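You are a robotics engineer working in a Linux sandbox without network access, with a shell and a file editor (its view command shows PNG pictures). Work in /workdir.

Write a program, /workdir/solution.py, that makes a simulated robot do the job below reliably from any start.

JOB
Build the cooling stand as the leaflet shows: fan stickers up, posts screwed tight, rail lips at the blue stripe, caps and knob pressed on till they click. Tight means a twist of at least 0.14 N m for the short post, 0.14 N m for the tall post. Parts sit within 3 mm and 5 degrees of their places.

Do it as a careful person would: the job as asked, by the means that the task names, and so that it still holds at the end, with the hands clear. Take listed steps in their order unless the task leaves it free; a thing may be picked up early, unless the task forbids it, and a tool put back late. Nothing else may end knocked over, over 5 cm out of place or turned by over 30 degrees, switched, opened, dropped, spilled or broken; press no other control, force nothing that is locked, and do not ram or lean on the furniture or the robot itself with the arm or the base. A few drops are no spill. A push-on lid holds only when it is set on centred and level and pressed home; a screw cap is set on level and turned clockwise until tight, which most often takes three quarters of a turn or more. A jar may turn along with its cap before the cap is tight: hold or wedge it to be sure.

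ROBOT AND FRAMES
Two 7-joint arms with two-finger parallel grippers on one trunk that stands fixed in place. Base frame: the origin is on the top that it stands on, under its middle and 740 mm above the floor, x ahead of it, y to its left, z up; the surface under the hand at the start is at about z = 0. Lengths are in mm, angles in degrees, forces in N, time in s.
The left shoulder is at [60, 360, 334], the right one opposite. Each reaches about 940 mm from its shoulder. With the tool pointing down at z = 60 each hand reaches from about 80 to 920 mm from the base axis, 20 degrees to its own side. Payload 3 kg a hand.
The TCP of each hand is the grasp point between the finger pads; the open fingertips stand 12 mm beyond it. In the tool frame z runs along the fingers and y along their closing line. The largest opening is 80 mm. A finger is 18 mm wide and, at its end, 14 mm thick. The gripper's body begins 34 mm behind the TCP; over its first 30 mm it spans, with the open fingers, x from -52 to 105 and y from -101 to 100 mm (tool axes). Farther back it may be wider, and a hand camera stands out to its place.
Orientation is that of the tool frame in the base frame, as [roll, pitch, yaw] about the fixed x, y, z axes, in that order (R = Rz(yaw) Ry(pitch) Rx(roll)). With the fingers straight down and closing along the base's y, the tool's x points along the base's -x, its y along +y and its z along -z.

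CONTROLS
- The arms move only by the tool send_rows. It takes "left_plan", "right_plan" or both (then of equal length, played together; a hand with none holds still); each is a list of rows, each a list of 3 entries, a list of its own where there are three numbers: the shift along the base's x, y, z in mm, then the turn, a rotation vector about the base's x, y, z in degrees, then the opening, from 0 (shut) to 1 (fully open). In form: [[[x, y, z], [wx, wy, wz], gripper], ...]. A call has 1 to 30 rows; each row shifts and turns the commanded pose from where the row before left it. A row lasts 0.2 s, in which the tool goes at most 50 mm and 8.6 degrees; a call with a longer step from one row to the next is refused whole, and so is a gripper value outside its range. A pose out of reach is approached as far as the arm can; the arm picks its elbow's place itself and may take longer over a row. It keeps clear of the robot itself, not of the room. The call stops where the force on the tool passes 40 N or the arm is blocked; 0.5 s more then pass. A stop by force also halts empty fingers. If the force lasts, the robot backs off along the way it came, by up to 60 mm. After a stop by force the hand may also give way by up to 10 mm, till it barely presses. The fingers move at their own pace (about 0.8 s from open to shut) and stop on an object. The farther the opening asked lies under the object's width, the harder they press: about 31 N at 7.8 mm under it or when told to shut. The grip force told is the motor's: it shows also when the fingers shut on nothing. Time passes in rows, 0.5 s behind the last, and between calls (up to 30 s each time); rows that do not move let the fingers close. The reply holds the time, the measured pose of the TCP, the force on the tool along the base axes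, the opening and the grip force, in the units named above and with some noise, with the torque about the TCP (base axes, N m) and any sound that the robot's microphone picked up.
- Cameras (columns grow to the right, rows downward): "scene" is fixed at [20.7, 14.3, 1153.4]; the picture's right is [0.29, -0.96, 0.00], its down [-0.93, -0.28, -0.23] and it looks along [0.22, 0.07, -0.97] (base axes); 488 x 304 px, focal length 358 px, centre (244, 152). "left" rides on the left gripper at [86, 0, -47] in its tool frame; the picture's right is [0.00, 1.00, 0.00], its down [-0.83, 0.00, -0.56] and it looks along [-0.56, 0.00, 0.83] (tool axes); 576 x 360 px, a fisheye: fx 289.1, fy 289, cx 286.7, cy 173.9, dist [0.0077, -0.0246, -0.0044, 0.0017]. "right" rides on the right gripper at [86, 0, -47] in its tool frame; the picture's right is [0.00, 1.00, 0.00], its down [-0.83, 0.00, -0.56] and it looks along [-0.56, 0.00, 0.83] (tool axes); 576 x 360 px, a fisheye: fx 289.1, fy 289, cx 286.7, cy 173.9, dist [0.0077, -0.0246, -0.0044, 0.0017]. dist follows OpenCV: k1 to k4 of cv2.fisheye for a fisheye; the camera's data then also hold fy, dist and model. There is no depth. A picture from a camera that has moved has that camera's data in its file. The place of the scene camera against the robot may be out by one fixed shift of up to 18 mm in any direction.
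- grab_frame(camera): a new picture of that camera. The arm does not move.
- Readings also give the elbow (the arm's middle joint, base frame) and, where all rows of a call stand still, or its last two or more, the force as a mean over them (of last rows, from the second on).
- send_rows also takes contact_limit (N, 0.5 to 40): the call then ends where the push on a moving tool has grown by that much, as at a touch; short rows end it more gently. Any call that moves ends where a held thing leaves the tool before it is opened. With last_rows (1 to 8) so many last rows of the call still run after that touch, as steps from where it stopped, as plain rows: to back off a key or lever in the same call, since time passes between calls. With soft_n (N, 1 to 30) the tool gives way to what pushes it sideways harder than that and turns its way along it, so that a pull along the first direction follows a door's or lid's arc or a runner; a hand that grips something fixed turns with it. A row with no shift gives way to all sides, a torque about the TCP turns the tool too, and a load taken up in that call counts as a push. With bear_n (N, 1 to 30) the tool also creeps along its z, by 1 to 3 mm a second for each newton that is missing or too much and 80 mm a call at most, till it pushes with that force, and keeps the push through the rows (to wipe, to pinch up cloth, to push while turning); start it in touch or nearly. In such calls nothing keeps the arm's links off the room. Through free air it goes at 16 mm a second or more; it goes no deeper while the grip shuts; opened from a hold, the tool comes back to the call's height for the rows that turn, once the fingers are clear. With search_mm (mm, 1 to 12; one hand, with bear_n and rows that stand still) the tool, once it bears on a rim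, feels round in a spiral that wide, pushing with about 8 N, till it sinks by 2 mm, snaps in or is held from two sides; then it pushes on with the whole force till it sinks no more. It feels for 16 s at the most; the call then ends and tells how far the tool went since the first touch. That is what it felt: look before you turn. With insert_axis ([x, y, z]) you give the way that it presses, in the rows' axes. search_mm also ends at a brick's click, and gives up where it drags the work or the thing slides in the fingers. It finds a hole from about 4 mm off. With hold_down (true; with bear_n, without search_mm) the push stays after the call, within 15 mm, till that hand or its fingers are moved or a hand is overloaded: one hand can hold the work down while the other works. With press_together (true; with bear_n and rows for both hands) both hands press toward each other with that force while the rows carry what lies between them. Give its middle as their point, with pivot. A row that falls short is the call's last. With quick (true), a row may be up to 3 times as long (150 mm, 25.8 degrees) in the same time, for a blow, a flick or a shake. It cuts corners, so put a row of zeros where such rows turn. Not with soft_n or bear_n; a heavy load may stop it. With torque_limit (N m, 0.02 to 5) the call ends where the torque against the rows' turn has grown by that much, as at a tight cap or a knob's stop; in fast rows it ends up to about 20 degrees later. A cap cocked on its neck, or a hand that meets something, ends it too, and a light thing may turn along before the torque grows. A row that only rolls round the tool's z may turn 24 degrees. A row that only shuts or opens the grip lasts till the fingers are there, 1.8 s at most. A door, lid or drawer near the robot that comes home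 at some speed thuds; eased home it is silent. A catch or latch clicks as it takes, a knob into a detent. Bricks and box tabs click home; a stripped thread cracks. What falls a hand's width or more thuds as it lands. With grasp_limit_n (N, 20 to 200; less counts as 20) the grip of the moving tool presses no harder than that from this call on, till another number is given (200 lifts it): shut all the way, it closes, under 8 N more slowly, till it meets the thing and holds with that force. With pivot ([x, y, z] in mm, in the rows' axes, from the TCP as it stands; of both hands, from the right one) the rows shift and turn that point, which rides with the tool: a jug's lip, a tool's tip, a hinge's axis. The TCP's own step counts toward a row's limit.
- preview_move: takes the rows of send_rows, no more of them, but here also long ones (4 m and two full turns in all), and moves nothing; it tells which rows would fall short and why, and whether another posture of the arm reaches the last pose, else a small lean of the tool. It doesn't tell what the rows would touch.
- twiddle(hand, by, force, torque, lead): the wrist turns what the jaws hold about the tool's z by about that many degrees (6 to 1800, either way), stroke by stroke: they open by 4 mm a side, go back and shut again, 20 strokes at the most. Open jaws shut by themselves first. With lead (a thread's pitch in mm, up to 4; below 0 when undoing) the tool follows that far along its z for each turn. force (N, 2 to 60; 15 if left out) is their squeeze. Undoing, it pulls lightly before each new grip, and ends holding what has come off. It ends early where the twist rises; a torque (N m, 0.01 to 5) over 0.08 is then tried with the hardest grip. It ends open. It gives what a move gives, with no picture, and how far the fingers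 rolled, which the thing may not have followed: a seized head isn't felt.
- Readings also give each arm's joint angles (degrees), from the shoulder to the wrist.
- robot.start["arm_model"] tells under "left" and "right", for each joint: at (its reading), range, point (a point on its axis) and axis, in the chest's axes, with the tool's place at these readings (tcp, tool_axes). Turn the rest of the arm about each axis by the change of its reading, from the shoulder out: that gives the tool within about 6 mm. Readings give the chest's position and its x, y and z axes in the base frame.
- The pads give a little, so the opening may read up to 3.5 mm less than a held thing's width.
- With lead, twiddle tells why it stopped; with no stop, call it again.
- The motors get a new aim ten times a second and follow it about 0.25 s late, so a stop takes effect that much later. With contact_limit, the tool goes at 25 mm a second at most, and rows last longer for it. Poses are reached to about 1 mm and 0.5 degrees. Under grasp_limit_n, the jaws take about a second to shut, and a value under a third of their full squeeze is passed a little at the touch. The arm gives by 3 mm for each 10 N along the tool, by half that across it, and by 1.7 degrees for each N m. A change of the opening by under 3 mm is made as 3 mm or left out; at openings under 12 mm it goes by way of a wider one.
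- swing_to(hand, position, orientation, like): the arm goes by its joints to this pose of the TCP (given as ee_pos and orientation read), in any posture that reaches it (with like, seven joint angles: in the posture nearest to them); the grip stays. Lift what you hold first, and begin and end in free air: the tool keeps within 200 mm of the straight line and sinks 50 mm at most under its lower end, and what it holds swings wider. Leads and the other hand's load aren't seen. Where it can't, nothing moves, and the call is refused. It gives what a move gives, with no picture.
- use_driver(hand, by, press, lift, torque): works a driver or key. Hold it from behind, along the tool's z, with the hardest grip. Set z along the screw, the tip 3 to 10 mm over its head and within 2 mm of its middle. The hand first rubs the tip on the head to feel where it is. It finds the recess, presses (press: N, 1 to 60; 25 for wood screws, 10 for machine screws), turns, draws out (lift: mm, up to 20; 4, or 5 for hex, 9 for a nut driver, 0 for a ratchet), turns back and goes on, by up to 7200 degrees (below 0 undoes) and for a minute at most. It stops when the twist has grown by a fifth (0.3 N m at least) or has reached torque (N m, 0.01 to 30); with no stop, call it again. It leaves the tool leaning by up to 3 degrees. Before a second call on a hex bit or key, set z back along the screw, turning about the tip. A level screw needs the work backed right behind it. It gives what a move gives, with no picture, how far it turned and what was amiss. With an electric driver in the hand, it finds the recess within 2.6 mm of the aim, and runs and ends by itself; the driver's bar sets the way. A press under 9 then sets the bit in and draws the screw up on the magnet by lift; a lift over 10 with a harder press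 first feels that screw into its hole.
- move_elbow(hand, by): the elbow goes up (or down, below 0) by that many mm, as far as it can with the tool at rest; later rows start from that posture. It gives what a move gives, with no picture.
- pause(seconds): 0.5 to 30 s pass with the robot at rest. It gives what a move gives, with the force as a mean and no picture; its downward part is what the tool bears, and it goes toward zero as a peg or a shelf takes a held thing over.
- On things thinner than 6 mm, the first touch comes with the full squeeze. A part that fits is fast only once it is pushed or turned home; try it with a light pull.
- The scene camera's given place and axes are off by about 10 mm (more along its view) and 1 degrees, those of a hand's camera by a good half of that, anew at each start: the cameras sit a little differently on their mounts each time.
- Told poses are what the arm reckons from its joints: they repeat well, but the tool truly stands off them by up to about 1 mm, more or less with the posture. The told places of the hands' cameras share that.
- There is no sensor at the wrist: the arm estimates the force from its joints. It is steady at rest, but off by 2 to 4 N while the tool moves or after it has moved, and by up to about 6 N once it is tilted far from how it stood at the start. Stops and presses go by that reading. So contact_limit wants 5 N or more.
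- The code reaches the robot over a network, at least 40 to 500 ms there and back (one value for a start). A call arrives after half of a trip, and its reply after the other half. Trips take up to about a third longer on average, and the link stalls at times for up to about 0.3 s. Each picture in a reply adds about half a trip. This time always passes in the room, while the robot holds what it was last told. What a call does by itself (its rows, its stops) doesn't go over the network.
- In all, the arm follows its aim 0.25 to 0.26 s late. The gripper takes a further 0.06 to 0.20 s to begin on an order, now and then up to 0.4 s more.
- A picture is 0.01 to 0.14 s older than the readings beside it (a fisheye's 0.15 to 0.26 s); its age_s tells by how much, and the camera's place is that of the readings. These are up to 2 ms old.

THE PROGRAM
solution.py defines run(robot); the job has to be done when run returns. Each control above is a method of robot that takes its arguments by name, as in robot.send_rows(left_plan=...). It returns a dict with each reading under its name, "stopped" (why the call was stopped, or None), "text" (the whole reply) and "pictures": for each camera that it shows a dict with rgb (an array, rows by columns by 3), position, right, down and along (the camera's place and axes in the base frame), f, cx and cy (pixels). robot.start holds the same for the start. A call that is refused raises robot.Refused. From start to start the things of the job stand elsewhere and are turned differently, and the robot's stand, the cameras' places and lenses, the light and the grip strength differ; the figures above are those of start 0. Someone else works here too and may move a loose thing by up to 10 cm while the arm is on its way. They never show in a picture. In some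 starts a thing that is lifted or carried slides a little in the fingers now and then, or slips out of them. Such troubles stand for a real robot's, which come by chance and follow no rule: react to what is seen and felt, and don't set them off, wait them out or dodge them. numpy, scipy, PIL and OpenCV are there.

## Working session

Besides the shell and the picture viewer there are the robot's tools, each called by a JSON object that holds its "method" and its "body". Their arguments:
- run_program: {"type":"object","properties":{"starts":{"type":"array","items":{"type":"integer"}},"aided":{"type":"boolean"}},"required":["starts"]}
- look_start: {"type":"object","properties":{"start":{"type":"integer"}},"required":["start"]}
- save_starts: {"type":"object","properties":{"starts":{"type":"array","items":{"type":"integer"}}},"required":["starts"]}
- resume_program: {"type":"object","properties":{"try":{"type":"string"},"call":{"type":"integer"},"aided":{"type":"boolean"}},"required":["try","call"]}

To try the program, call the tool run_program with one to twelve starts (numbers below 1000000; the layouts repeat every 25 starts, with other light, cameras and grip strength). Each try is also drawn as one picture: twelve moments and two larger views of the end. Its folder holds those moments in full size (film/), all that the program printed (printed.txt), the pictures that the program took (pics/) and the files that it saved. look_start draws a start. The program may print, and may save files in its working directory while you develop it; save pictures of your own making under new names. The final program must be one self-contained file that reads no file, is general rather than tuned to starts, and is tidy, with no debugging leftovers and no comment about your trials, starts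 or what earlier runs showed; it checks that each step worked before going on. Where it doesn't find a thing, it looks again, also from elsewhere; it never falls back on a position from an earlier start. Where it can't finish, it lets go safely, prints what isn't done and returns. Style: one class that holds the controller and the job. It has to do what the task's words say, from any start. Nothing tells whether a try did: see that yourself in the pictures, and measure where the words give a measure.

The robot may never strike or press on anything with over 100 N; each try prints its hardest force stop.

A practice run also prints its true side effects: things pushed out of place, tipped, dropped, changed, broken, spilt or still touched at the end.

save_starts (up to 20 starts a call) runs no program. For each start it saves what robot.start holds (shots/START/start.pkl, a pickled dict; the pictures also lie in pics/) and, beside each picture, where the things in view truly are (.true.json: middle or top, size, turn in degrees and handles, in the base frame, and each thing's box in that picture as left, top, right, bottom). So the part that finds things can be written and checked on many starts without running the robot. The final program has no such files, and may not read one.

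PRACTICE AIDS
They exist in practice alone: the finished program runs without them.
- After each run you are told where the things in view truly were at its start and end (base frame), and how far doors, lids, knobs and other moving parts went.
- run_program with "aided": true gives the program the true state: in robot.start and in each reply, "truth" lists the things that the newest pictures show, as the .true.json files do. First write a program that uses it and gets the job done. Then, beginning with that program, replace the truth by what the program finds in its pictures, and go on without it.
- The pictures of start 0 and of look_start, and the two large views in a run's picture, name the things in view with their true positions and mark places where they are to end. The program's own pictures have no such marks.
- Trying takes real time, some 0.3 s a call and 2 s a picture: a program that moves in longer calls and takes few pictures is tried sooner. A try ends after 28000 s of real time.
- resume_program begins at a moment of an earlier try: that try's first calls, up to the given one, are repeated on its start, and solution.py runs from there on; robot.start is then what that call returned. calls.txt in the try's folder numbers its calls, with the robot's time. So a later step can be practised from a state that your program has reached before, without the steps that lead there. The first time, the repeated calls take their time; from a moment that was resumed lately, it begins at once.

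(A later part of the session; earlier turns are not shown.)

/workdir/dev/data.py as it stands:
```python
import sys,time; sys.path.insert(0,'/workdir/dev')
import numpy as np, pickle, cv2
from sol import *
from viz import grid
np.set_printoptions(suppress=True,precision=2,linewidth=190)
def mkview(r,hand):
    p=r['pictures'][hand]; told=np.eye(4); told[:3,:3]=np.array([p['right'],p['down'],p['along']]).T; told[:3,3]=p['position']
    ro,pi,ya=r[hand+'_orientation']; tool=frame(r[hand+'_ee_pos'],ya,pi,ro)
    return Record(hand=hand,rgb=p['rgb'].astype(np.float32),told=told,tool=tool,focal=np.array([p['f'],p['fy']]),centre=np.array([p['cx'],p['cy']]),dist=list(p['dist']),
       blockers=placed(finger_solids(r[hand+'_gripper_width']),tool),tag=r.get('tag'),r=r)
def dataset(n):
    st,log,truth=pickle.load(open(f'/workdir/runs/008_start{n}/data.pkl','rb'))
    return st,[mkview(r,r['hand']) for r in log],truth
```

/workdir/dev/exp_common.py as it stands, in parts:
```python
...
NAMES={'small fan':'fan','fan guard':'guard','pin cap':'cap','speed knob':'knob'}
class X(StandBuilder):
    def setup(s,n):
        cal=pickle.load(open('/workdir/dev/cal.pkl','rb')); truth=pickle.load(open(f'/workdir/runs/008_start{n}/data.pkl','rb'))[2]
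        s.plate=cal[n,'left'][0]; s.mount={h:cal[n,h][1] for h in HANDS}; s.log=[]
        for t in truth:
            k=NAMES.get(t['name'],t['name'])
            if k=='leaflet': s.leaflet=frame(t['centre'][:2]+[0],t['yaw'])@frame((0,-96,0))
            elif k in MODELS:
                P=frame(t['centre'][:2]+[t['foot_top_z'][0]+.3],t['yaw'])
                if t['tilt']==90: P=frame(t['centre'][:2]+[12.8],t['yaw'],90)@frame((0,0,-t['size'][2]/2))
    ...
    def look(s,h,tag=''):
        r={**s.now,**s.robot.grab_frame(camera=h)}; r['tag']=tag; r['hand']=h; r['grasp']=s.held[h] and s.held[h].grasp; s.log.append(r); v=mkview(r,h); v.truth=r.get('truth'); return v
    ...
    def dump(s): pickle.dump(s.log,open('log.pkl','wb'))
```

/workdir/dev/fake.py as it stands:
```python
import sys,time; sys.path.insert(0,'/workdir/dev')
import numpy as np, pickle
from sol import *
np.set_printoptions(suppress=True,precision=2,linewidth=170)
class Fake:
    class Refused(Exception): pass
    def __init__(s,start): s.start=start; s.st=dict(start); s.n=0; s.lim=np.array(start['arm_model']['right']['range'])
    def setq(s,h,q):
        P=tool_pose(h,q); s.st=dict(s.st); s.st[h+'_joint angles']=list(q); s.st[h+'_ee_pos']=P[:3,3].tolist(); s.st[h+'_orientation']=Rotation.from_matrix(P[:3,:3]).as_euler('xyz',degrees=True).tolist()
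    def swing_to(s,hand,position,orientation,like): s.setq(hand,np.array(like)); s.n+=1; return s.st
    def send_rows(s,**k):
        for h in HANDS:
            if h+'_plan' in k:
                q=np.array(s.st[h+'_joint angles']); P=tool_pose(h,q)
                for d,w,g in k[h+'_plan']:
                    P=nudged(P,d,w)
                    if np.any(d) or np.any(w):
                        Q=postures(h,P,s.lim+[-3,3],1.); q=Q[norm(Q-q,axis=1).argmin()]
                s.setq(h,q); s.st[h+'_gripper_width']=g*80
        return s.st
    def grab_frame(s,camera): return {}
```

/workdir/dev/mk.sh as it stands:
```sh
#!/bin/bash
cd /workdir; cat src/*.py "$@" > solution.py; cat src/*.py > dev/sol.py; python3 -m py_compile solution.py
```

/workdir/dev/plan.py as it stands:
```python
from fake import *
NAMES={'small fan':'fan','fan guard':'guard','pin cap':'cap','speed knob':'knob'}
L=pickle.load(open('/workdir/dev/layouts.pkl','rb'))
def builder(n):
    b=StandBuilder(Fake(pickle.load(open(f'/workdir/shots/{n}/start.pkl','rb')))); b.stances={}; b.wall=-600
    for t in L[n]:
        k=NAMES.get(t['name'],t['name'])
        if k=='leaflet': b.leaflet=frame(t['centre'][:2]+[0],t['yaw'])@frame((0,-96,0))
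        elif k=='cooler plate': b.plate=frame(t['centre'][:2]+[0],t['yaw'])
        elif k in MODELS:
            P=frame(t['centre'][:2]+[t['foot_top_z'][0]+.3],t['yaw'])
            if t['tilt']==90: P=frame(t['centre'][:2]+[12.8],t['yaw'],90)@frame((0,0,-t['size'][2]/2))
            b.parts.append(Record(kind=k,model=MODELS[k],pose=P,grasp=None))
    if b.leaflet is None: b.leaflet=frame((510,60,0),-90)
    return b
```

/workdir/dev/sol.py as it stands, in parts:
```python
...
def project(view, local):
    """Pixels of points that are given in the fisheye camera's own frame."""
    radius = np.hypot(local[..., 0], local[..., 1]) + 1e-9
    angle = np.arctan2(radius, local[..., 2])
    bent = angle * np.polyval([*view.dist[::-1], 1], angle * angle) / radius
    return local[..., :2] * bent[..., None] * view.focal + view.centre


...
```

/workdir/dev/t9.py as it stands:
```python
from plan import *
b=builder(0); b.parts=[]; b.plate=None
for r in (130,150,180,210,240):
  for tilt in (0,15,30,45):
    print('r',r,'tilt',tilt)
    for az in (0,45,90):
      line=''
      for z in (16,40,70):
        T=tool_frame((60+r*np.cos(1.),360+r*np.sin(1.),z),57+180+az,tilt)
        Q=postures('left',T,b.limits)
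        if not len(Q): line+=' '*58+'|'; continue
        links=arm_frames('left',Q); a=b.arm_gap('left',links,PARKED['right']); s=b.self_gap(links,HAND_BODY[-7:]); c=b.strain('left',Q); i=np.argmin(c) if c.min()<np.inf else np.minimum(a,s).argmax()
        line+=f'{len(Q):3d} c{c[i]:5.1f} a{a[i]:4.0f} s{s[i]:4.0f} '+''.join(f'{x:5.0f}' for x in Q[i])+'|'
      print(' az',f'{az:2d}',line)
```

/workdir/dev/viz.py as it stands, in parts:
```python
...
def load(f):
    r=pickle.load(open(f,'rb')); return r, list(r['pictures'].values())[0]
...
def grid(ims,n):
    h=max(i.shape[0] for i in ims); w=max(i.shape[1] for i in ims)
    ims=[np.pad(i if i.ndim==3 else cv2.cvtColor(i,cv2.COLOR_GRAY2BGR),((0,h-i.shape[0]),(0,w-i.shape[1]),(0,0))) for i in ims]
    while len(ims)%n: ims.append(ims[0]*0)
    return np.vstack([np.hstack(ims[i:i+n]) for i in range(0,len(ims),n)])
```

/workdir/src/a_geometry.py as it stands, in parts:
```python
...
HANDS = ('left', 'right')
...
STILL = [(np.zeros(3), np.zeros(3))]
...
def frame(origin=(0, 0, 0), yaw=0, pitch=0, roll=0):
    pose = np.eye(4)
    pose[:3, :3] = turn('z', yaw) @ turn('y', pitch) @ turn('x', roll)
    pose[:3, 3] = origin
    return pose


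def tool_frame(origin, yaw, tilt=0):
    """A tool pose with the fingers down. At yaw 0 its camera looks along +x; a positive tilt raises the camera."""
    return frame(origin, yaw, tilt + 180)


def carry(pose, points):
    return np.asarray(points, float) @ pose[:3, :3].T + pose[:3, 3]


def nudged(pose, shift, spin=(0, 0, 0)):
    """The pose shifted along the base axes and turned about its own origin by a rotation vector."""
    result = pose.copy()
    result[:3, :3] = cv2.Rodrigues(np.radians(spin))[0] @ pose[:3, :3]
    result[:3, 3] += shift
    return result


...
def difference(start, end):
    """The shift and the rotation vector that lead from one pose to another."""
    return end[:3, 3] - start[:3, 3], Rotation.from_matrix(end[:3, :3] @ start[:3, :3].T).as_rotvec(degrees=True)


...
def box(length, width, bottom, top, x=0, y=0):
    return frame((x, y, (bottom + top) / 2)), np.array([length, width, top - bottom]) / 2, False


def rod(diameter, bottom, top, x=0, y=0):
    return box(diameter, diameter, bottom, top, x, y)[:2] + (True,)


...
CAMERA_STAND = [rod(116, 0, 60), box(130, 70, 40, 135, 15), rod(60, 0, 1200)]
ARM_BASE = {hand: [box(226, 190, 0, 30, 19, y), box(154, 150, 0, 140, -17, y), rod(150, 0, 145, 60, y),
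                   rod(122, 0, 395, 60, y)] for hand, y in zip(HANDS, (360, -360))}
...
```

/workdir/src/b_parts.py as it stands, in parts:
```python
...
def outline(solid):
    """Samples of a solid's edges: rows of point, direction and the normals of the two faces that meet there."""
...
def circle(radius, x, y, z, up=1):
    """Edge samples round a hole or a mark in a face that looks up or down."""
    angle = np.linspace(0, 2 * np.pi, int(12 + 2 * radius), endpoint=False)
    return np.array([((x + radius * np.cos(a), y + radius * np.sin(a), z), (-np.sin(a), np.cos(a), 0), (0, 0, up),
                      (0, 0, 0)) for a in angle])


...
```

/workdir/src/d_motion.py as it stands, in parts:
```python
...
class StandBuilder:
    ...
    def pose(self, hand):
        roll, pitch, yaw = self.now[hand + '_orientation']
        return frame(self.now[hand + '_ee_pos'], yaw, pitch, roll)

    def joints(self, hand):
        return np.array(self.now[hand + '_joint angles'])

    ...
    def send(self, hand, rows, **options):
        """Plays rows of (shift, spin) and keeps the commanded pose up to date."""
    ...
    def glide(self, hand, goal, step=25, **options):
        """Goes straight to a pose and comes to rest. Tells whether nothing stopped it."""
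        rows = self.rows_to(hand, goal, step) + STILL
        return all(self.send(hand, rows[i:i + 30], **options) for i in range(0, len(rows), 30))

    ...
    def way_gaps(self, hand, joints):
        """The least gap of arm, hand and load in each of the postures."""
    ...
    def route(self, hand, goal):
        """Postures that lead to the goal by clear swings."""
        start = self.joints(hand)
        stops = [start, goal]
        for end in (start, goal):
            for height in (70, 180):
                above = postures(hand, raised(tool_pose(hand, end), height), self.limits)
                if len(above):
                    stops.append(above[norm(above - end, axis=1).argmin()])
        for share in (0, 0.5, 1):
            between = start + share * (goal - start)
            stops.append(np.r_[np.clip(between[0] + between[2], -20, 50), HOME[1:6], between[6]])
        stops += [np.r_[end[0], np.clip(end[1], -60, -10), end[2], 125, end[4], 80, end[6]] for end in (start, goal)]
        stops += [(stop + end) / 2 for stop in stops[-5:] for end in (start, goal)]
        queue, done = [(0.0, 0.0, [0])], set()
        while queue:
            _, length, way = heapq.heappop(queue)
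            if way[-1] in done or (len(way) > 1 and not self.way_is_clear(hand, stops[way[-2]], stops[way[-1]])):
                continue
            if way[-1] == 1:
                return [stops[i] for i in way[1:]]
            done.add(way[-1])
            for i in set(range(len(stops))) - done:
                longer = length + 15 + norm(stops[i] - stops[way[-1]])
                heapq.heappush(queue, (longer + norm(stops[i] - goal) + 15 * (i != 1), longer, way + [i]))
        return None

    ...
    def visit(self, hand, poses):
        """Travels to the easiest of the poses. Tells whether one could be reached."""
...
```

```bash
cd /workdir && sed -i 's/for az in (0,45,90)/for az in (135,160,180)/; s/for tilt in (0,15,30,45)/for tilt in (10,20,30,45)/; s/(130,150,180,210,240)/(130,150,180,220)/' dev/t9.py && python3 dev/t9.py
```

```text
r 130 tilt 10
 az 135  34 c  4.6 a  44 s  62   -23   22   -5  167  145   -2 -161| 22 c  5.9 a  44 s  60   -34   15    3  168  147   -7 -165| 17 c  7.2 a  44 s  50   -63    8   31  170  148  -15 -169|
 az 160  29 c  4.5 a  50 s  78   -43   21    6  165  145   -4 -144| 29 c  5.4 a  50 s  71   -56   16   18  167  147  -10 -148| 22 c  7.2 a  50 s  36   -87   11   47  168  149  -17 -152|
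 az 180  19 c  4.4 a  51 s  84   -56   22   14  165  146   -5 -132| 29 c  5.3 a  51 s  68   -72   17   29  167  146  -10 -132| 18 c  7.8 a  51 s  27   -99   13   53  167  151  -17 -140|
r 130 tilt 20
 az 135  37 c  3.0 a  66 s 108   -33   28    6  161  143  -14 -157| 34 c  3.9 a  70 s 101   -43   23   15  163  142  -18 -157| 28 c  5.6 a  70 s  88   -53   17   24  164  148  -24 -165|
 az 160  36 c  3.0 a  75 s 118   -58   29   20  159  142  -17 -144| 28 c  4.1 a  80 s 101   -69   25   30  161  142  -22 -144| 15 c  6.1 a  80 s  74   -83   21   43  162  146  -27 -148|
 az 180  36 c  3.1 a  78 s 113   -76   31   29  158  142  -18 -132| 24 c  4.3 a  83 s  94   -84   27   36  160  145  -22 -136| 14 c  6.4 a  83 s  65  -100   24   52  162  146  -28 -136|
r 130 tilt 30
 az 135  17 c  3.8 a  57 s 143   -39   36   12  154  143  -25 -157| 10 c  5.0 a  83 s 134   -42   31   15  156  146  -28 -161|                                                          |
 az 160   9 c  4.8 a  55 s 153   -64   38   23  151  145  -29 -148|  1 c  7.6 a  84 s 145   -57   32   14  152  159  -29 -164|                                                          |
 az 180  10 c  5.2 a  54 s 147   -81   40   30  151  146  -30 -140|                                                          |                                                          |
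r 130 tilt 45
 az 135  30 c  3.1 a  55 s  79    69   67  -56  166   70   72  -65| 20 c  3.8 a  79 s  62    74   68  -62  168   67   76  -65| 14 c  4.5 a  59 s  49    83   79  -68  170   67   90  -69|
 az 160  46 c  2.6 a  68 s  90    52   65  -59  163   68   78  -56| 44 c  3.1 a  86 s  80    62   78  -65  165   71   93  -60| 30 c  3.6 a 116 s  64    65   77  -71  167   65   95  -60|
 az 180  45 c  2.4 a  68 s  97    46   74  -62  162   75   93  -52| 49 c  2.8 a  92 s  83    49   74  -67  164   71   95  -52| 32 c  3.4 a 122 s  68    53   75  -74  166   66   98  -52|
r 150 tilt 10
 az 135  46 c  3.9 a  63 s  84   -30   22   -2  163  145   -5 -165| 31 c  4.8 a  63 s  81   -40   16    6  165  147  -10 -169| 32 c  5.9 a  63 s  66   -68   10   33  166  146  -17 -169|
 az 160  39 c  3.7 a  69 s  98   -49   22   10  163  143   -7 -144| 41 c  4.4 a  70 s  88   -62   17   22  164  145  -12 -148| 34 c  5.9 a  70 s  48   -91   14   50  165  144  -19 -148|
 az 180  43 c  3.6 a  71 s 100   -61   23   17  162  145   -8 -132| 40 c  4.3 a  71 s  83   -76   18   32  164  144  -13 -132| 30 c  6.0 a  71 s  43  -101   15   55  165  147  -19 -136|
r 150 tilt 20
 az 135  35 c  2.8 a  84 s 127   -37   29    7  157  143  -16 -161| 30 c  3.7 a  89 s 118   -46   24   15  159  143  -21 -161| 20 c  5.4 a  89 s 103   -59   18   27  161  145  -26 -165|
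 az 160  31 c  3.1 a  88 s 134   -63   31   23  156  141  -21 -144| 23 c  4.2 a 100 s 118   -70   26   29  157  144  -24 -148| 12 c  6.1 a 100 s  95   -82   22   40  158  147  -29 -152|
 az 180  30 c  3.3 a  88 s 128   -77   32   29  155  144  -21 -136| 22 c  4.4 a 103 s 108   -86   29   38  156  144  -25 -136| 12 c  6.4 a 103 s  87   -97   25   48  158  148  -30 -140|
r 150 tilt 30
 az 135  10 c  4.4 a  59 s 156   -41   36   12  151  144  -28 -161|  4 c  5.8 a  87 s 148   -40   31    9  152  151  -30 -169|                                                          |
 az 160  12 c  4.2 a  88 s  55    56   61  -62  169   80   68  -60|                                                          |                                                          |
 az 180   8 c  4.2 a  93 s  55    42   49  -63  169   75   61  -48|  1 c  inf a  29 s  -8     3  -86 -112  170  -87  102   52|                                                          |
r 150 tilt 45
 az 135  45 c  2.5 a  49 s  95    70   77  -57  163   73   80  -69| 39 c  3.0 a  73 s  79    73   76  -62  165   69   82  -69| 28 c  3.7 a  84 s  61    76   75  -69  167   63   84  -69|
 az 160  46 c  2.0 a  68 s 104    48   65  -60  161   65   77  -56| 51 c  2.4 a  86 s  94    57   76  -66  162   68   90  -60| 57 c  2.9 a 116 s  80    60   76  -72  164   63   93  -60|
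 az 180  46 c  1.9 a  68 s 112    43   75  -63  159   73   93  -52| 50 c  2.2 a  92 s  99    46   75  -68  161   69   95  -52| 53 c  2.7 a 122 s  86    49   75  -74  162   64   98  -52|
r 180 tilt 10
 az 135  61 c  2.9 a  90 s 115   -39   23    4  159  142   -9 -165| 47 c  3.6 a  93 s 113   -49   18   12  160  144  -14 -169| 37 c  4.7 a  93 s  93   -69   13   30  161  146  -20 -173|
 az 160  55 c  2.7 a  97 s 126   -57   24   15  157  143  -12 -148| 42 c  3.4 a 100 s 112   -69   20   27  159  142  -16 -148| 28 c  4.9 a 100 s  80   -88   16   45  160  145  -22 -152|
 az 180  49 c  2.7 a  98 s 124   -68   25   22  157  142  -12 -132| 38 c  3.4 a 101 s 102   -81   21   35  159  142  -17 -132| 24 c  5.0 a 101 s  72  -100   18   52  160  145  -23 -136|
r 180 tilt 20
 az 135  27 c  2.9 a  92 s 149   -43   30    9  152  143  -21 -165| 22 c  3.8 a 116 s 141   -51   26   17  154  142  -25 -165| 10 c  5.4 a 119 s 127   -60   20   25  156  145  -29 -169|
 az 160  23 c  3.6 a  89 s 157   -67   33   24  150  141  -25 -148| 12 c  4.7 a 113 s 143   -72   29   29  152  145  -28 -152|                                                          |
 az 180  29 c  3.9 a  88 s 149   -82   34   32  150  142  -26 -136| 14 c  5.1 a 112 s 136   -86   31   36  151  146  -29 -140|                                                          |
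r 180 tilt 30
 az 135  23 c  3.7 a  88 s  66    57   56  -59  168   74   53  -73| 10 c  4.4 a  93 s  49    65   61  -67  170   73   61  -73|  4 c  5.3 a  78 s  40    77   81  -72  171   76   84  -77|
 az 160  31 c  3.1 a  98 s  77    49   59  -64  165   75   65  -60| 24 c  3.7 a 115 s  63    56   64  -70  167   73   72  -60| 15 c  4.3 a 115 s  50    62   68  -78  169   69   79  -60|
 az 180  37 c  2.9 a  98 s  83    49   75  -66  164   84   86  -52| 27 c  3.5 a 122 s  71    53   78  -71  165   81   92  -52| 15 c  4.1 a 126 s  59    56   80  -78  167   75   96  -52|
r 180 tilt 45
 az 135  44 c  1.7 a  68 s  96   -64   19   17  163  -40   48    7| 50 c  2.1 a  92 s 109   -47   11    4  166  -30   48   -1| 56 c  2.6 a 102 s 101   -46    3    4  168  -26   53   -5|
 az 160  46 c  1.2 a  68 s 138   -62   19    9  161  -19   46    4| 52 c  1.5 a  92 s 141   -55   12    4  163  -14   50   -0| 55 c  1.9 a 122 s 144   -33    5  -16  165   -9   55   -4|
 az 180  47 c  1.1 a  68 s 176   -56   18   -1  161    0   46   -0| 50 c  1.3 a  92 s 168   -56   13   -1  163    0   50   -0| 54 c  1.6 a 122 s 159   -55    5   -3  164    0   56   -0|
r 220 tilt 10
 az 135  64 c  2.3 a 120 s 153   -50   26   10  152  141  -15 -169| 38 c  3.0 a 133 s 146   -58   21   17  153  143  -19 -173| 27 c  4.2 a 133 s 123   -75   17   34  155  142  -24 -173|
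 az 160  59 c  2.5 a 118 s 159   -66   27   22  151  139  -18 -148| 29 c  3.2 a 140 s 143   -74   24   29  152  142  -21 -152| 19 c  4.7 a 140 s 121   -86   20   41  153  146  -26 -156|
 az 180  56 c  2.6 a 117 s 152   -76   28   28  151  139  -18 -132| 28 c  3.4 a 141 s 136   -84   25   36  151  143  -22 -136| 18 c  4.9 a 141 s 111   -99   23   51  153  143  -27 -136|
r 220 tilt 20
 az 135  38 c  3.5 a 104 s  73    43   45  -59  167   75   38  -81| 26 c  4.2 a 104 s  55    56   54  -69  169   76   51  -81|  4 c  4.9 a 104 s  41    66   64  -78  170   75   64  -81|
 az 160  35 c  3.1 a 112 s  79    42   51  -64  165   78   52  -64| 24 c  3.6 a 121 s  65    52   60  -72  166   78   64  -64| 12 c  4.2 a 121 s  53    59   69  -80  168   76   75  -64|
 az 180  47 c  3.0 a 112 s  82    43   61  -67  164   84   67  -52| 33 c  3.5 a 129 s  70    52   76  -73  165   86   84  -52| 18 c  4.2 a 124 s  54    53   59  -82  168   73   71  -48|
r 220 tilt 30
 az 135  41 c  2.3 a  82 s  66   -82   16   26  165  -51   36    7| 49 c  2.8 a 108 s  83    60   69  -68  163   72   67  -77| 41 c  3.4 a 131 s  70    64   71  -75  165   68   72  -77|
 az 160  43 c  2.0 a  98 s 108    43   61  -65  159   70   65  -60| 48 c  2.3 a 120 s 136   -47    7   -7  167  -13   35   -4| 53 c  2.8 a 150 s  90    55   78  -77  161   70   87  -64|
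 az 180  43 c  1.9 a  98 s 155   -56   14   -1  165    0   31   -0| 47 c  2.1 a 122 s 147   -56    8   -1  166    0   36   -0| 52 c  2.7 a 152 s  95    48   78  -79  160   72   93  -52|
r 220 tilt 45
 az 135  44 c  0.7 a  68 s 136   -61   20   14  157  -38   50    3| 49 c  0.9 a  92 s 130   -59   15   13  159  -33   52   -1| 52 c  1.2 a 122 s 118   -62    8   18  161  -29   56   -5|
 az 160  46 c  0.3 a  68 s 187   -55   21    3  155  -15   50   -0| 47 c  0.5 a  92 s 173   -59   16    8  156  -15   53   -0| 56 c  0.6 a 122 s 186   -46    9   -4  158  -11   58   -4|
 az 180  45 c  0.3 a  68 s 214   -56   21   -1  154    0   50   -0| 49 c  0.4 a  92 s 206   -56   16   -1  156    0   54   -0| 52 c  0.5 a 122 s 199   -56    9   -1  157    0   59   -0|
```

```bash
cd /workdir && cat > dev/exp_stand.py <<'E'
CAMERA = np.array([86, 0, -47.])
def look_pose(target, yaw, tilt, dist):
    P = tool_frame((0,0,0), yaw, tilt)
    P[:3,3] = np.array(target) - P[:3,:3] @ (CAMERA + dist*np.array([-.5624,0,.8269]))
    return P
def run(robot):
    s=X(robot); s.setup(22)
    try:
        for k in HANDS: P=s.pose(k); s.glide(k, nudged(P,(0,0,max(0,340-P[2,3]))))
        for h,sg in (('right',1),('left',-1)):
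            for tg,yaw,tilt,d in (((20,0,90),100,-20,260),((20,0,90),130,-15,280),((20,0,90),170,-20,300),((20,0,90),150,15,280),((0,0,300),120,-35,300),((60,360*sg,280),125,-30,380)):
                ok=s.visit(h,[look_pose(tg,sg*(yaw+k),tilt,d) for k in (0,-10,10)]); print(h,ok)
                if ok: s.send(h,STILL); s.look(h,'stand')
        h='right'; s.visit(h,[tool_frame((260,-16,150),180)])
        for z in (150,100,61):
          for yaw in (180,90,0):
            T=tool_frame((200,-16,z),yaw); d,w=difference(s.aim[h],T)
            r=robot.preview_move(right_plan=[[d.tolist(),w.tolist(),.4]]+[[[-10,0,0],[0,0,0],.4]]*16); print(z,yaw,r['text'][:400])
    finally: s.dump()
E
dev/mk.sh dev/exp_common.py dev/exp_stand.py
```

```text
(no output)
```

{"method": "run_program", "body": {"starts": [22], "aided": true}}

```text
start 22: the program crashed; ended at 9 s after 4 calls; force stops 0; side effects: pressed on study wall east with the arm or base; picture: runs/010_start22/film.png
truly, at the start (base frame, mm): cooler plate middle [294.0, 94.0, 27.0], turned -96.0 degrees; small fan middle [205.0, 312.0, 8.0], turned 128.0 degrees; fan guard middle [360.0, 320.0, 16.0], turned -90.0 degrees; small fan middle [294.0, 342.0, 8.0], turned -91.0 degrees; fan guard middle [360.0, 405.0, 16.0], turned -90.0 degrees; small fan middle [289.0, 483.0, 8.0], turned 9.0 degrees; fan guard middle [363.0, 479.0, 16.0], turned -87.0 degrees; lipped rail middle [426.0, 417.0, 14.0], turned -89.0 degrees; plain rail middle [450.0, -240.0, 7.0], turned -86.0 degrees; pin cap middle [254.0, -93.0, 7.0], turned -143.0 degrees; pin cap middle [284.0, -145.0, 7.0], turned -172.0 degrees; pin cap middle [281.0, -208.0, 7.0], turned 20.0 degrees; pin cap middle [258.0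, -259.0, 7.0], turned -90.0 degrees; short post middle [375.0, -116.0, 13.0], turned 175.0 degrees; short post middle [357.0, -177.0, 13.0], turned 112.0 degrees; tall post middle [342.0, -261.0, 13.0], turned -50.0 degrees
truly, at the end (base frame, mm): cooler plate middle [294.0, 94.0, 27.0], turned -96.0 degrees; small fan middle [205.0, 312.0, 8.0], turned 128.0 degrees; fan guard middle [360.0, 320.0, 16.0], turned -90.0 degrees; small fan middle [294.0, 342.0, 8.0], turned -91.0 degrees; fan guard middle [360.0, 405.0, 16.0], turned -90.0 degrees; small fan middle [289.0, 483.0, 8.0], turned 9.0 degrees; fan guard middle [363.0, 479.0, 16.0], turned -87.0 degrees; lipped rail middle [426.0, 417.0, 14.0], turned -89.0 degrees; plain rail middle [450.0, -240.0, 7.0], turned -86.0 degrees; pin cap middle [254.0, -93.0, 7.0], turned -143.0 degrees; pin cap middle [140.0, -101.0, 7.0], turned 50.0 degrees; pin cap middle [284.0, -145.0, 7.0], turned -172.0 degrees; pin cap middle [281.0, -208.0, 7.0], turned 20.0 degrees; pin cap middle [180.0, -306.0, 7.0], turned -68.0 degrees; pin cap middle [258.0, -259.0, 7.0], turned -90.0 degrees; short post middle [375.0, -116.0, 13.0], turned 175.0 degrees
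Traceback (most recent call last):
  File "solution.py", line 745, in run
    ok=s.visit(h,[look_pose(tg,sg*(yaw+k),tilt,d) for k in (0,-10,10)]); print(h,ok)
  File "solution.py", line 658, in visit
    self.travel(hand, joints)
    ~~~~~~~~~~~^^^^^^^^^^^^^^
  File "solution.py", line 650, in travel
    self.follow(hand, goal)
    ~~~~~~~~~~~^^^^^^^^^^^^
  File "solution.py", line 641, in follow
    self.swing(hand, stop)
    ~~~~~~~~~~^^^^^^^^^^^^
  File "solution.py", line 631, in swing
    raise Trouble(f"the {hand} arm was stopped on its way: {self.now['stopped']}")
<run_path>.Trouble: the right arm was stopped on its way: stopped (right hand): the arm was blocked (forearm on something outside); the commanded pose is now the measured one
```

```bash
cd /workdir && cat runs/010_start22/calls.txt | cut -c1-400; ls runs/010_start22 runs/010_start22/film
```

```text
1 1.0 s send_rows
2 2.3 s send_rows
3 4.5 s swing_to
4 9.3 s swing_to
runs/010_start22:
calls.txt
film
film.png
log.pkl
pics
printed.txt
solution.py

runs/010_start22/film:
00_0s.png
01_0s.png
02_0s.png
03_9s.png
04_9s.png
05_9s.png
06_9s.png
07_9s.png
08_9s.png
09_9s.png
10_9s.png
11_9s.png
```

View /workdir/runs/010_start22/film.png

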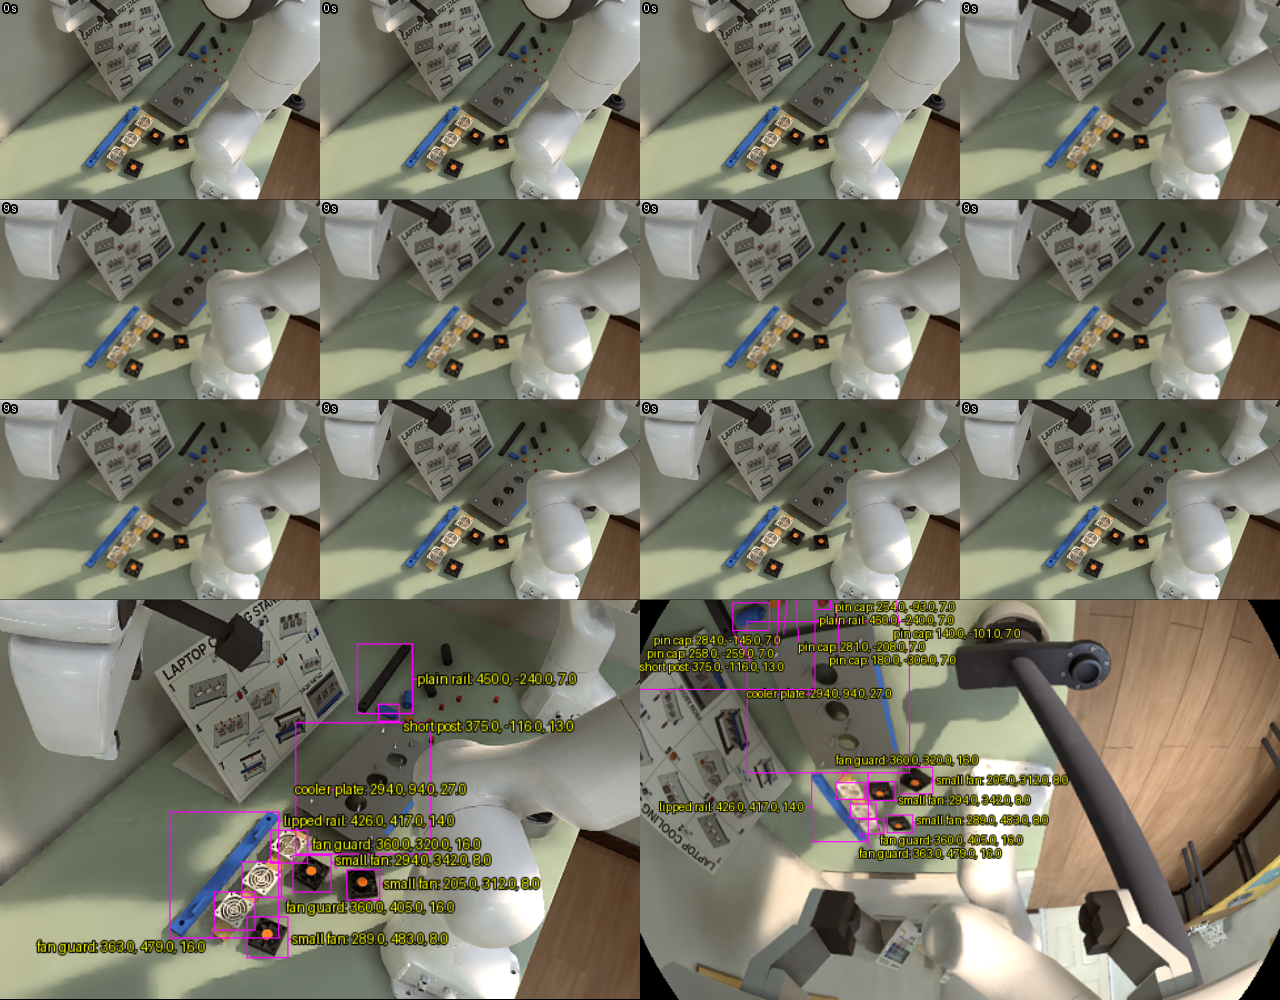

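```bash
cd /workdir && cat > dev/t10.py <<'E'
from plan import *
for n in range(25):
    p=pickle.load(open(f'/workdir/shots/{n}/start.pkl','rb'))['pictures']['scene']; print(n,np.round(p['position']),end='; ')
print()
b=builder(22); b.wall=-570; robot=b.robot
old=robot.swing_to
def sw(hand,position,orientation,like): print(hand,np.round(position),np.round(like)); return old(hand,position,orientation,like)
robot.swing_to=sw
CAMERA = np.array([86, 0, -47.])
def look_pose(target, yaw, tilt, dist):
    P = tool_frame((0,0,0), yaw, tilt)
    P[:3,3] = np.array(target) - P[:3,:3] @ (CAMERA + dist*np.array([-.5624,0,.8269]))
    return P
for k in HANDS: P=b.pose(k); b.glide(k, nudged(P,(0,0,max(0,340-P[2,3])))); print(b.joints(k))
b.visit('right',[look_pose((20,0,90),100+k,-20,260) for k in (0,-10,10)])
import json,glob
for f in sorted(glob.glob('/workdir/runs/010_start22/pics/*.json')): print(f,open(f).read()[:300])
E
python3 dev/t10.py
```

```text
0 [  21.   14. 1153.]; 1 [  11.   28. 1129.]; 2 [-64. 939. 652.]; 3 [  93. -132. 1090.]; 4 [  -6. -169. 1126.]; 5 [-89.   5. 859.]; 6 [ -21.  -49. 1098.]; 7 [  52.   -6. 1141.]; 8 [ -38.  -31. 1078.]; 9 [-82.   6. 864.]; 10 [ -66.   12. 1076.]; 11 [-92. -20. 859.]; 12 [  19. 1100.  420.]; 13 [-82.  -4. 864.]; 14 [-38. 956. 707.]; 15 [  48.  -89. 1079.]; 16 [-88. -10. 860.]; 17 [ -27.   -2. 1069.]; 18 [  60.  -23. 1090.]; 19 [  42.  -15. 1142.]; 20 [  22.  -60. 1103.]; 21 [-86. -20. 862.]; 22 [ 35. 721. 827.]; 23 [  70. 1010.  524.]; 24 [ -39.   31. 1101.]; 
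[  5.1  -6.9   3.  124.3   0.4  62.6   8. ]
[  4.49 -16.73   7.52 135.48   2.5   61.11  10.47]
left [333. 551. 543.] [-35. -45.   0. 130.   0.  85.   0.]
right [  20. -114.  407.] [ 84. -78.  12. 166.  13.  72.  -3.]
right [ 48.  36. 451.] [  77.  -55.   16.  164.  -72.   21. -101.]
right [  20. -114.  227.] [  70.  -32.   21.  162. -157.  -30. -199.]
/workdir/runs/010_start22/pics/000_left.json {"position": [479.2, 287.8, 394.4], "right": [-0.0025, 1.0, -0.0005], "down": [0.8268, 0.0023, 0.5624], "along": [0.5624, 0.001, -0.8268], "f": 289.1, "cx": 286.7, "cy": 173.9, "fy": 289.0, "dist": [0.0077, -0.0246, -0.0044, 0.0017], "model": "fisheye", "age_s": 0.234}
/workdir/runs/010_start22/pics/000_right.json {"position": [416.7, -263.0, 346.4], "right": [-0.0003, 1.0, -0.0005], "down": [0.8262, 0.0006, 0.5632], "along": [0.5632, -0.0003, -0.8262], "f": 289.1, "cx": 286.7, "cy": 173.9, "fy": 289.0, "dist": [0.0077, -0.0246, -0.0044, 0.0017], "model": "fisheye", "age_s": 0.247}
/workdir/runs/010_start22/pics/000_scene.json {"position": [34.6, 720.9, 826.7], "right": [-0.8468, -0.5319, 0.0], "down": [-0.4167, 0.6635, -0.6214], "along": [0.3305, -0.5262, -0.7835], "f": 381.0, "cx": 244.0, "cy": 152.0, "age_s": 0.032}
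```

```bash
cd /workdir && python3 - <<'E'
p='src/d_motion.py'; s=open(p).read()
s=s.replace('''        queue, done = [(0.0, 0.0, [0])], set()
''','''        gaps = self.way_gaps(hand, np.array(stops))
        stops = stops[:2] + [stop for stop, gap in zip(stops[2:], gaps[2:]) if gap >= np.clip(gaps[:2].min(), 12, 25)]
        queue, done = [(0.0, 0.0, [0])], set()
''')
open(p,'w').write(s)
p='dev/exp_common.py'; s=open(p).read()
s=s.replace("class X(StandBuilder):\n","""class Logger:
    def __init__(s,robot): s.robot=robot; s.start=robot.start; s.Refused=robot.Refused; s.f=open('calls.log','w'); s.n=0
    def __getattr__(s,name):
        def call(**k):
            s.n+=1; d={a:(b if not a.endswith('plan') else (len(b),np.sum([x[0] for x in b],0).round(1).tolist(),np.sum([x[1] for x in b],0).round(1).tolist(),round(b[-1][2],2))) for a,b in k.items()}
            d={a:np.round(b,1).tolist() if isinstance(b,list) else b for a,b in d.items()}
            s.f.write(f'{s.n} {name} {d}\\n'); s.f.flush()
            r=getattr(s.robot,name)(**k); h=k.get('hand') or ('left' if 'left_plan' in k else 'right')
            if h+'_ee_pos' in r:
                extra=[l for l in r['text'].split('\\n') if not l.startswith(('left_','right_','chest','t:'))]
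                s.f.write(f"     t{r['t']} {r[h+'_ee_pos']} {r[h+'_orientation']} F{r[h+'_contact_force']} T{r[h+'_torque']} w{r[h+'_gripper_width']} g{r[h+'_grip_force']} q{np.round(r[h+'_joint angles']).astype(int).tolist()} {' | '.join(extra)}\\n"); s.f.flush()
            return r
        return call
class X(StandBuilder):
    def __init__(s,robot): super().__init__(Logger(robot)); s.stances={}
""")
open(p,'w').write(s)
E
dev/mk.sh dev/exp_common.py dev/exp_stand.py; python3 dev/t10.py | sed -n 2,12p | cut -c1-150
```

```text
[  5.1  -6.9   3.  124.3   0.4  62.6   8. ]
[  4.49 -16.73   7.52 135.48   2.5   61.11  10.47]
left [333. 551. 543.] [-35. -45.   0. 130.   0.  85.   0.]
/workdir/runs/010_start22/pics/000_left.json {"position": [479.2, 287.8, 394.4], "right": [-0.0025, 1.0, -0.0005], "down": [0.8268, 0.0023, 0.5624], "
/workdir/runs/010_start22/pics/000_right.json {"position": [416.7, -263.0, 346.4], "right": [-0.0003, 1.0, -0.0005], "down": [0.8262, 0.0006, 0.5632],
/workdir/runs/010_start22/pics/000_scene.json {"position": [34.6, 720.9, 826.7], "right": [-0.8468, -0.5319, 0.0], "down": [-0.4167, 0.6635, -0.6214],
```

{"method": "run_program", "body": {"starts": [22]}}

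```text
start 22: the program ran to its end; ended at 52 s after 43 calls; force stops 0; side effects: none; picture: runs/011_start22/film.png
truly, at the start (base frame, mm): cooler plate middle [294.0, 94.0, 27.0], turned -96.0 degrees; small fan middle [205.0, 312.0, 8.0], turned 128.0 degrees; fan guard middle [360.0, 320.0, 16.0], turned -90.0 degrees; small fan middle [294.0, 342.0, 8.0], turned -91.0 degrees; fan guard middle [360.0, 405.0, 16.0], turned -90.0 degrees; small fan middle [289.0, 483.0, 8.0], turned 9.0 degrees; fan guard middle [363.0, 479.0, 16.0], turned -87.0 degrees; lipped rail middle [426.0, 417.0, 14.0], turned -89.0 degrees; plain rail middle [450.0, -240.0, 7.0], turned -86.0 degrees; pin cap middle [254.0, -93.0, 7.0], turned -143.0 degrees; pin cap middle [284.0, -145.0, 7.0], turned -172.0 degrees; pin cap middle [281.0, -208.0, 7.0], turned 20.0 degrees; pin cap middle [258.0, -259.0, 7.0], turned -90.0 degrees; short post middle [375.0, -116.0, 13.0], turned 175.0 degrees; short post middle [357.0, -177.0, 13.0], turned 112.0 degrees; tall post middle [342.0, -261.0, 13.0], turned -50.0 degrees
truly, at the end (base frame, mm): cooler plate middle [294.0, 94.0, 27.0], turned -96.0 degrees; small fan middle [205.0, 312.0, 8.0], turned 128.0 degrees; fan guard middle [360.0, 320.0, 16.0], turned -90.0 degrees; small fan middle [294.0, 342.0, 8.0], turned -91.0 degrees; fan guard middle [360.0, 405.0, 16.0], turned -90.0 degrees; small fan middle [289.0, 483.0, 8.0], turned 9.0 degrees; fan guard middle [363.0, 479.0, 16.0], turned -87.0 degrees; lipped rail middle [426.0, 417.0, 14.0], turned -89.0 degrees; plain rail middle [450.0, -240.0, 7.0], turned -86.0 degrees; pin cap middle [254.0, -93.0, 7.0], turned -143.0 degrees; pin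 cap middle [140.0, -101.0, 7.0], turned 50.0 degrees; pin cap middle [284.0, -145.0, 7.0], turned -172.0 degrees; pin cap middle [281.0, -208.0, 7.0], turned 20.0 degrees; pin cap middle [180.0, -306.0, 7.0], turned -68.0 degrees; pin cap middle [258.0, -259.0, 7.0], turned -90.0 degrees; short post middle [375.0, -116.0, 13.0], turned 175.0 degrees
right False
right True
right True
right False
right True
right True
left False
left True
left True
left False
left True
left True
150 180 right hand would fall short: row 17 (row 17: the arm would meet the robot's body; short by 11.0 mm and 0.0 degrees; no clear posture reaches the last pose from here; it does with the tool turned by [-11.0, 11.0, 0.0] degrees about the base axes)
150 90 right hand would fall short: row 12, 13, 14, 15, 16, 17 (row 12: the arm would meet the robot's body; short by 9.0 mm and 0.0 degrees; no clear posture reaches the last pose from here)
150 0 right hand would fall short: row 12, 13, 14, 15, 16, 17 (row 12: the arm would meet the robot's body; short by 12.0 mm and 0.0 degrees; no clear posture reaches the last pose from here; it does with the tool turned by [15.0, 0.0, 0.0] degrees about the base axes)
100 180 right hand would fall short: row 16, 17 (row 16: the arm would meet the robot's body; short by 12.0 mm and 0.0 degrees; no clear posture reaches the last pose from here; it does with the tool turned by [30.0, 0.0, 0.0] degrees about the base axes)
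100 90 right hand would fall short: row 11, 12, 13, 14, 15, 16, 17 (row 11: the arm would meet the robot's body; short by 10.0 mm and 0.0 degrees; no clear posture reaches the last pose from here)
100 0 right hand would fall short: row 10, 11, 12, 13, 14, 15, 16, 17 (row 10: the arm would meet the robot's body; short by 4.0 mm and 0.0 degrees; no clear posture reaches the last pose from here; it does with the tool turned by [15.0, 0.0, 0.0] degrees about the base axes)
61 180 right hand would fall short: row 15, 16, 17 (row 15: the arm would meet the robot's body; short by 10.0 mm and 0.0 degrees; no clear posture reaches the last pose from here; it does with the tool turned by [30.0, 0.0, 0.0] degrees about the base axes)
61 90 right hand would fall short: row 10, 11, 12, 13, 14, 15, 16, 17 (row 10: the arm would meet the robot's body; short by 13.0 mm and 0.0 degrees; no clear posture reaches the last pose from here)
61 0 right hand would fall short: row 10, 11, 12, 13, 14, 15, 16, 17 (row 10: the arm would meet the robot's body; short by 11.0 mm and 0.0 degrees; no clear posture reaches the last pose from here; it does with the tool turned by [11.0, 11.0, 0.0] degrees about the base axes)
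```

```bash
cd /workdir && cat > dev/t11.py <<'E'
from data import *
log=pickle.load(open('/workdir/runs/011_start22/log.pkl','rb')); cal=pickle.load(open('/workdir/dev/cal.pkl','rb'))
ims=[]
for r in log:
    v=mkview(r,r['hand']); cam=v.told@cal[22,v.hand][1]; im=cv2.resize(v.rgb[:,:,::-1].astype(np.uint8),None,fx=1.0,fy=1.0)
    for so in CAMERA_STAND+ARM_BASE['left']+ARM_BASE['right']:
        for q in project(v,carry(inv(cam),outline(so)[::3,0])): cv2.circle(im,tuple(int(x) for x in q),0,(0,255,255),-1)
    ims.append(im[::-1,::-1]); print(cam[:3,3])
cv2.imwrite('/workdir/m.png',grid(ims,3))
E
python3 dev/t11.py
```

```text
[ 189.65 -137.77  277.52]
[270.02   3.67 268.85]
[ 187.78 -218.03  408.59]
[262.76  75.6  447.69]
[187.12 140.   279.61]
[269.33  -0.31 271.66]
[185.48 220.38 410.99]
[260.23 -73.61 450.17]
```

View /workdir/m.png

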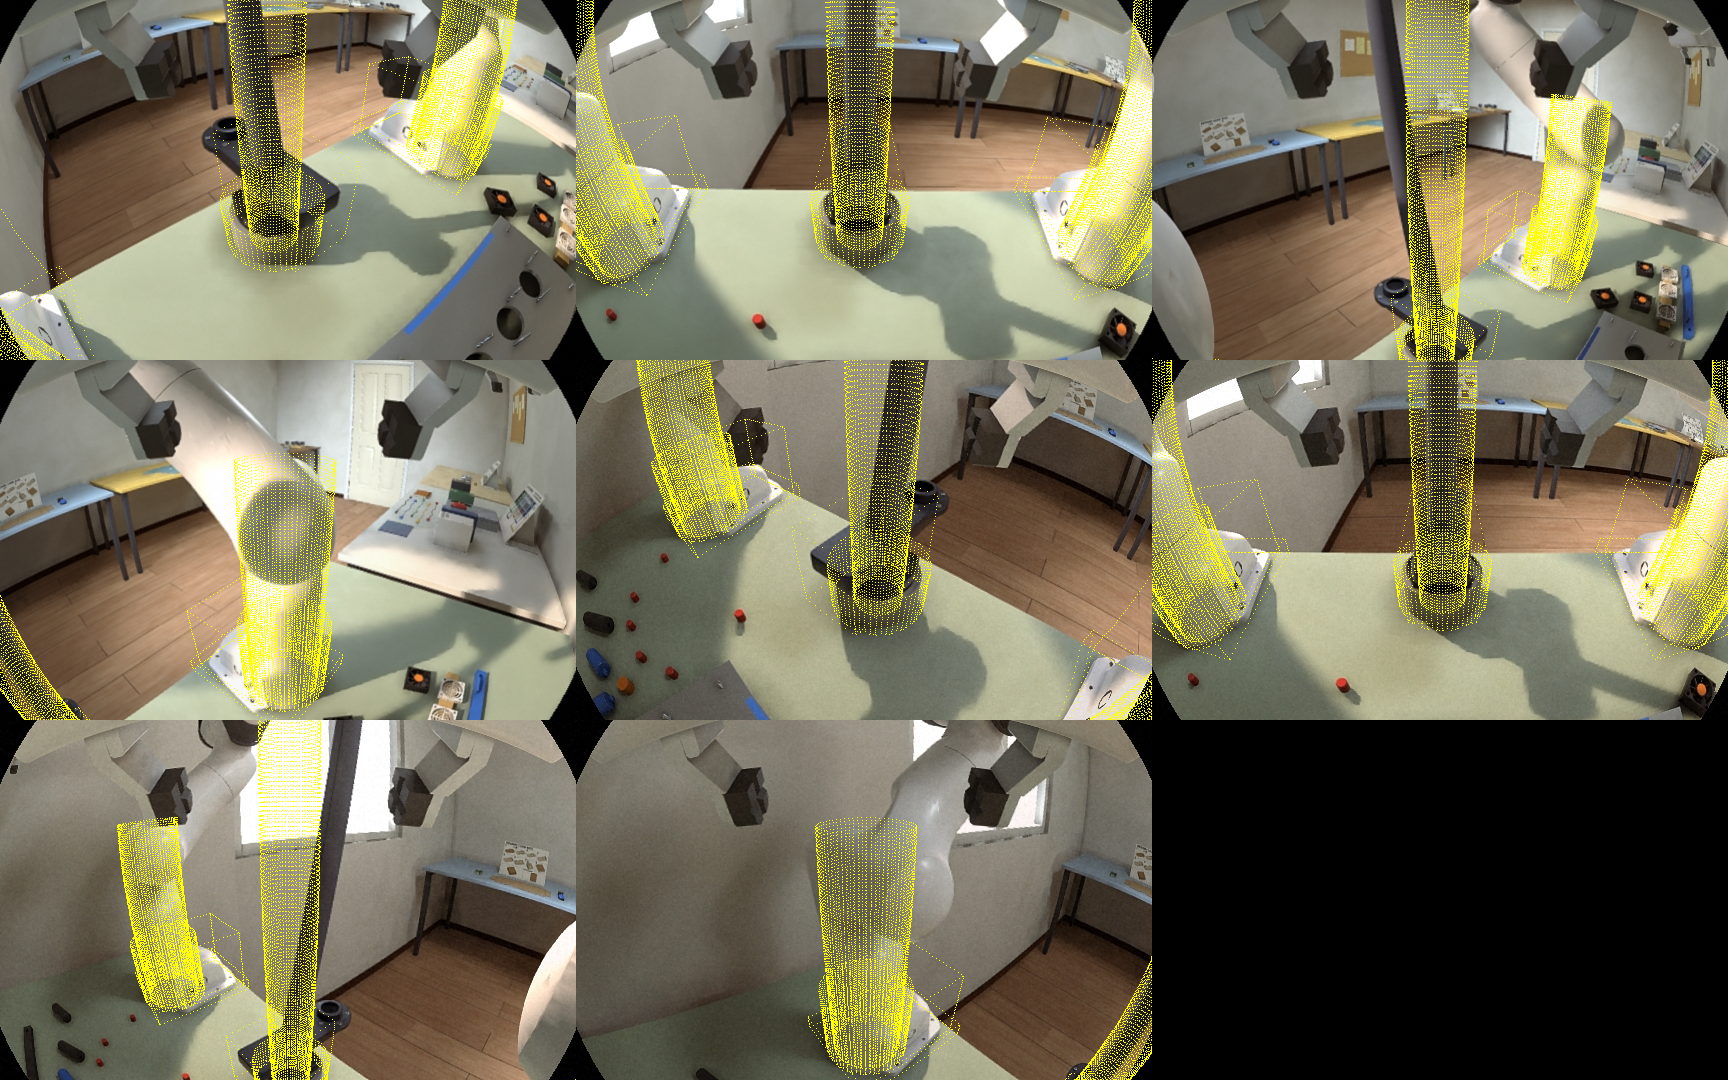

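```bash
cd /workdir && cat > dev/t11.py <<'E'
from data import *
log=pickle.load(open('/workdir/runs/011_start22/log.pkl','rb')); cal=pickle.load(open('/workdir/dev/cal.pkl','rb'))
ims=[]
S=[rod(104,0,58),box(190,60,78,100,-25),(frame((-5,0,100),0,-7)@frame((0,0,400)),np.array([15,15,400.]),True)]
for k in (0,4,1,2):
    r=log[k]
    v=mkview(r,r['hand']); cam=v.told@cal[22,v.hand][1]; im=cv2.resize((255*(v.rgb[:,:,::-1]/255)**.6).astype(np.uint8),None,fx=3.0,fy=3.0,interpolation=cv2.INTER_CUBIC)
    for so in S:
        e=outline(so); eye=cam[:3,3]; R=np.eye(3); f=np.einsum('nkj,nj->nk',e[:,2:],eye-e[:,0])>0
        e=e[(f[:,0]!=f[:,1])|((not so[2])&f[:,0])]
        for q in project(v,carry(inv(cam),e[:,0])): cv2.circle(im,tuple(int(x*3+1) for x in q),1,(0,255,255),-1)
    c=(project(v,carry(inv(cam),(0,0,110)))*3).astype(int); y0=np.clip(c[1]-330,0,1080-660)
    ims.append(im[y0:y0+660,c[0]-280:c[0]+280][::-1,::-1])
cv2.imwrite('/workdir/m.png',grid(ims,4))
E
python3 dev/t11.py
```

```text
(no output)
```

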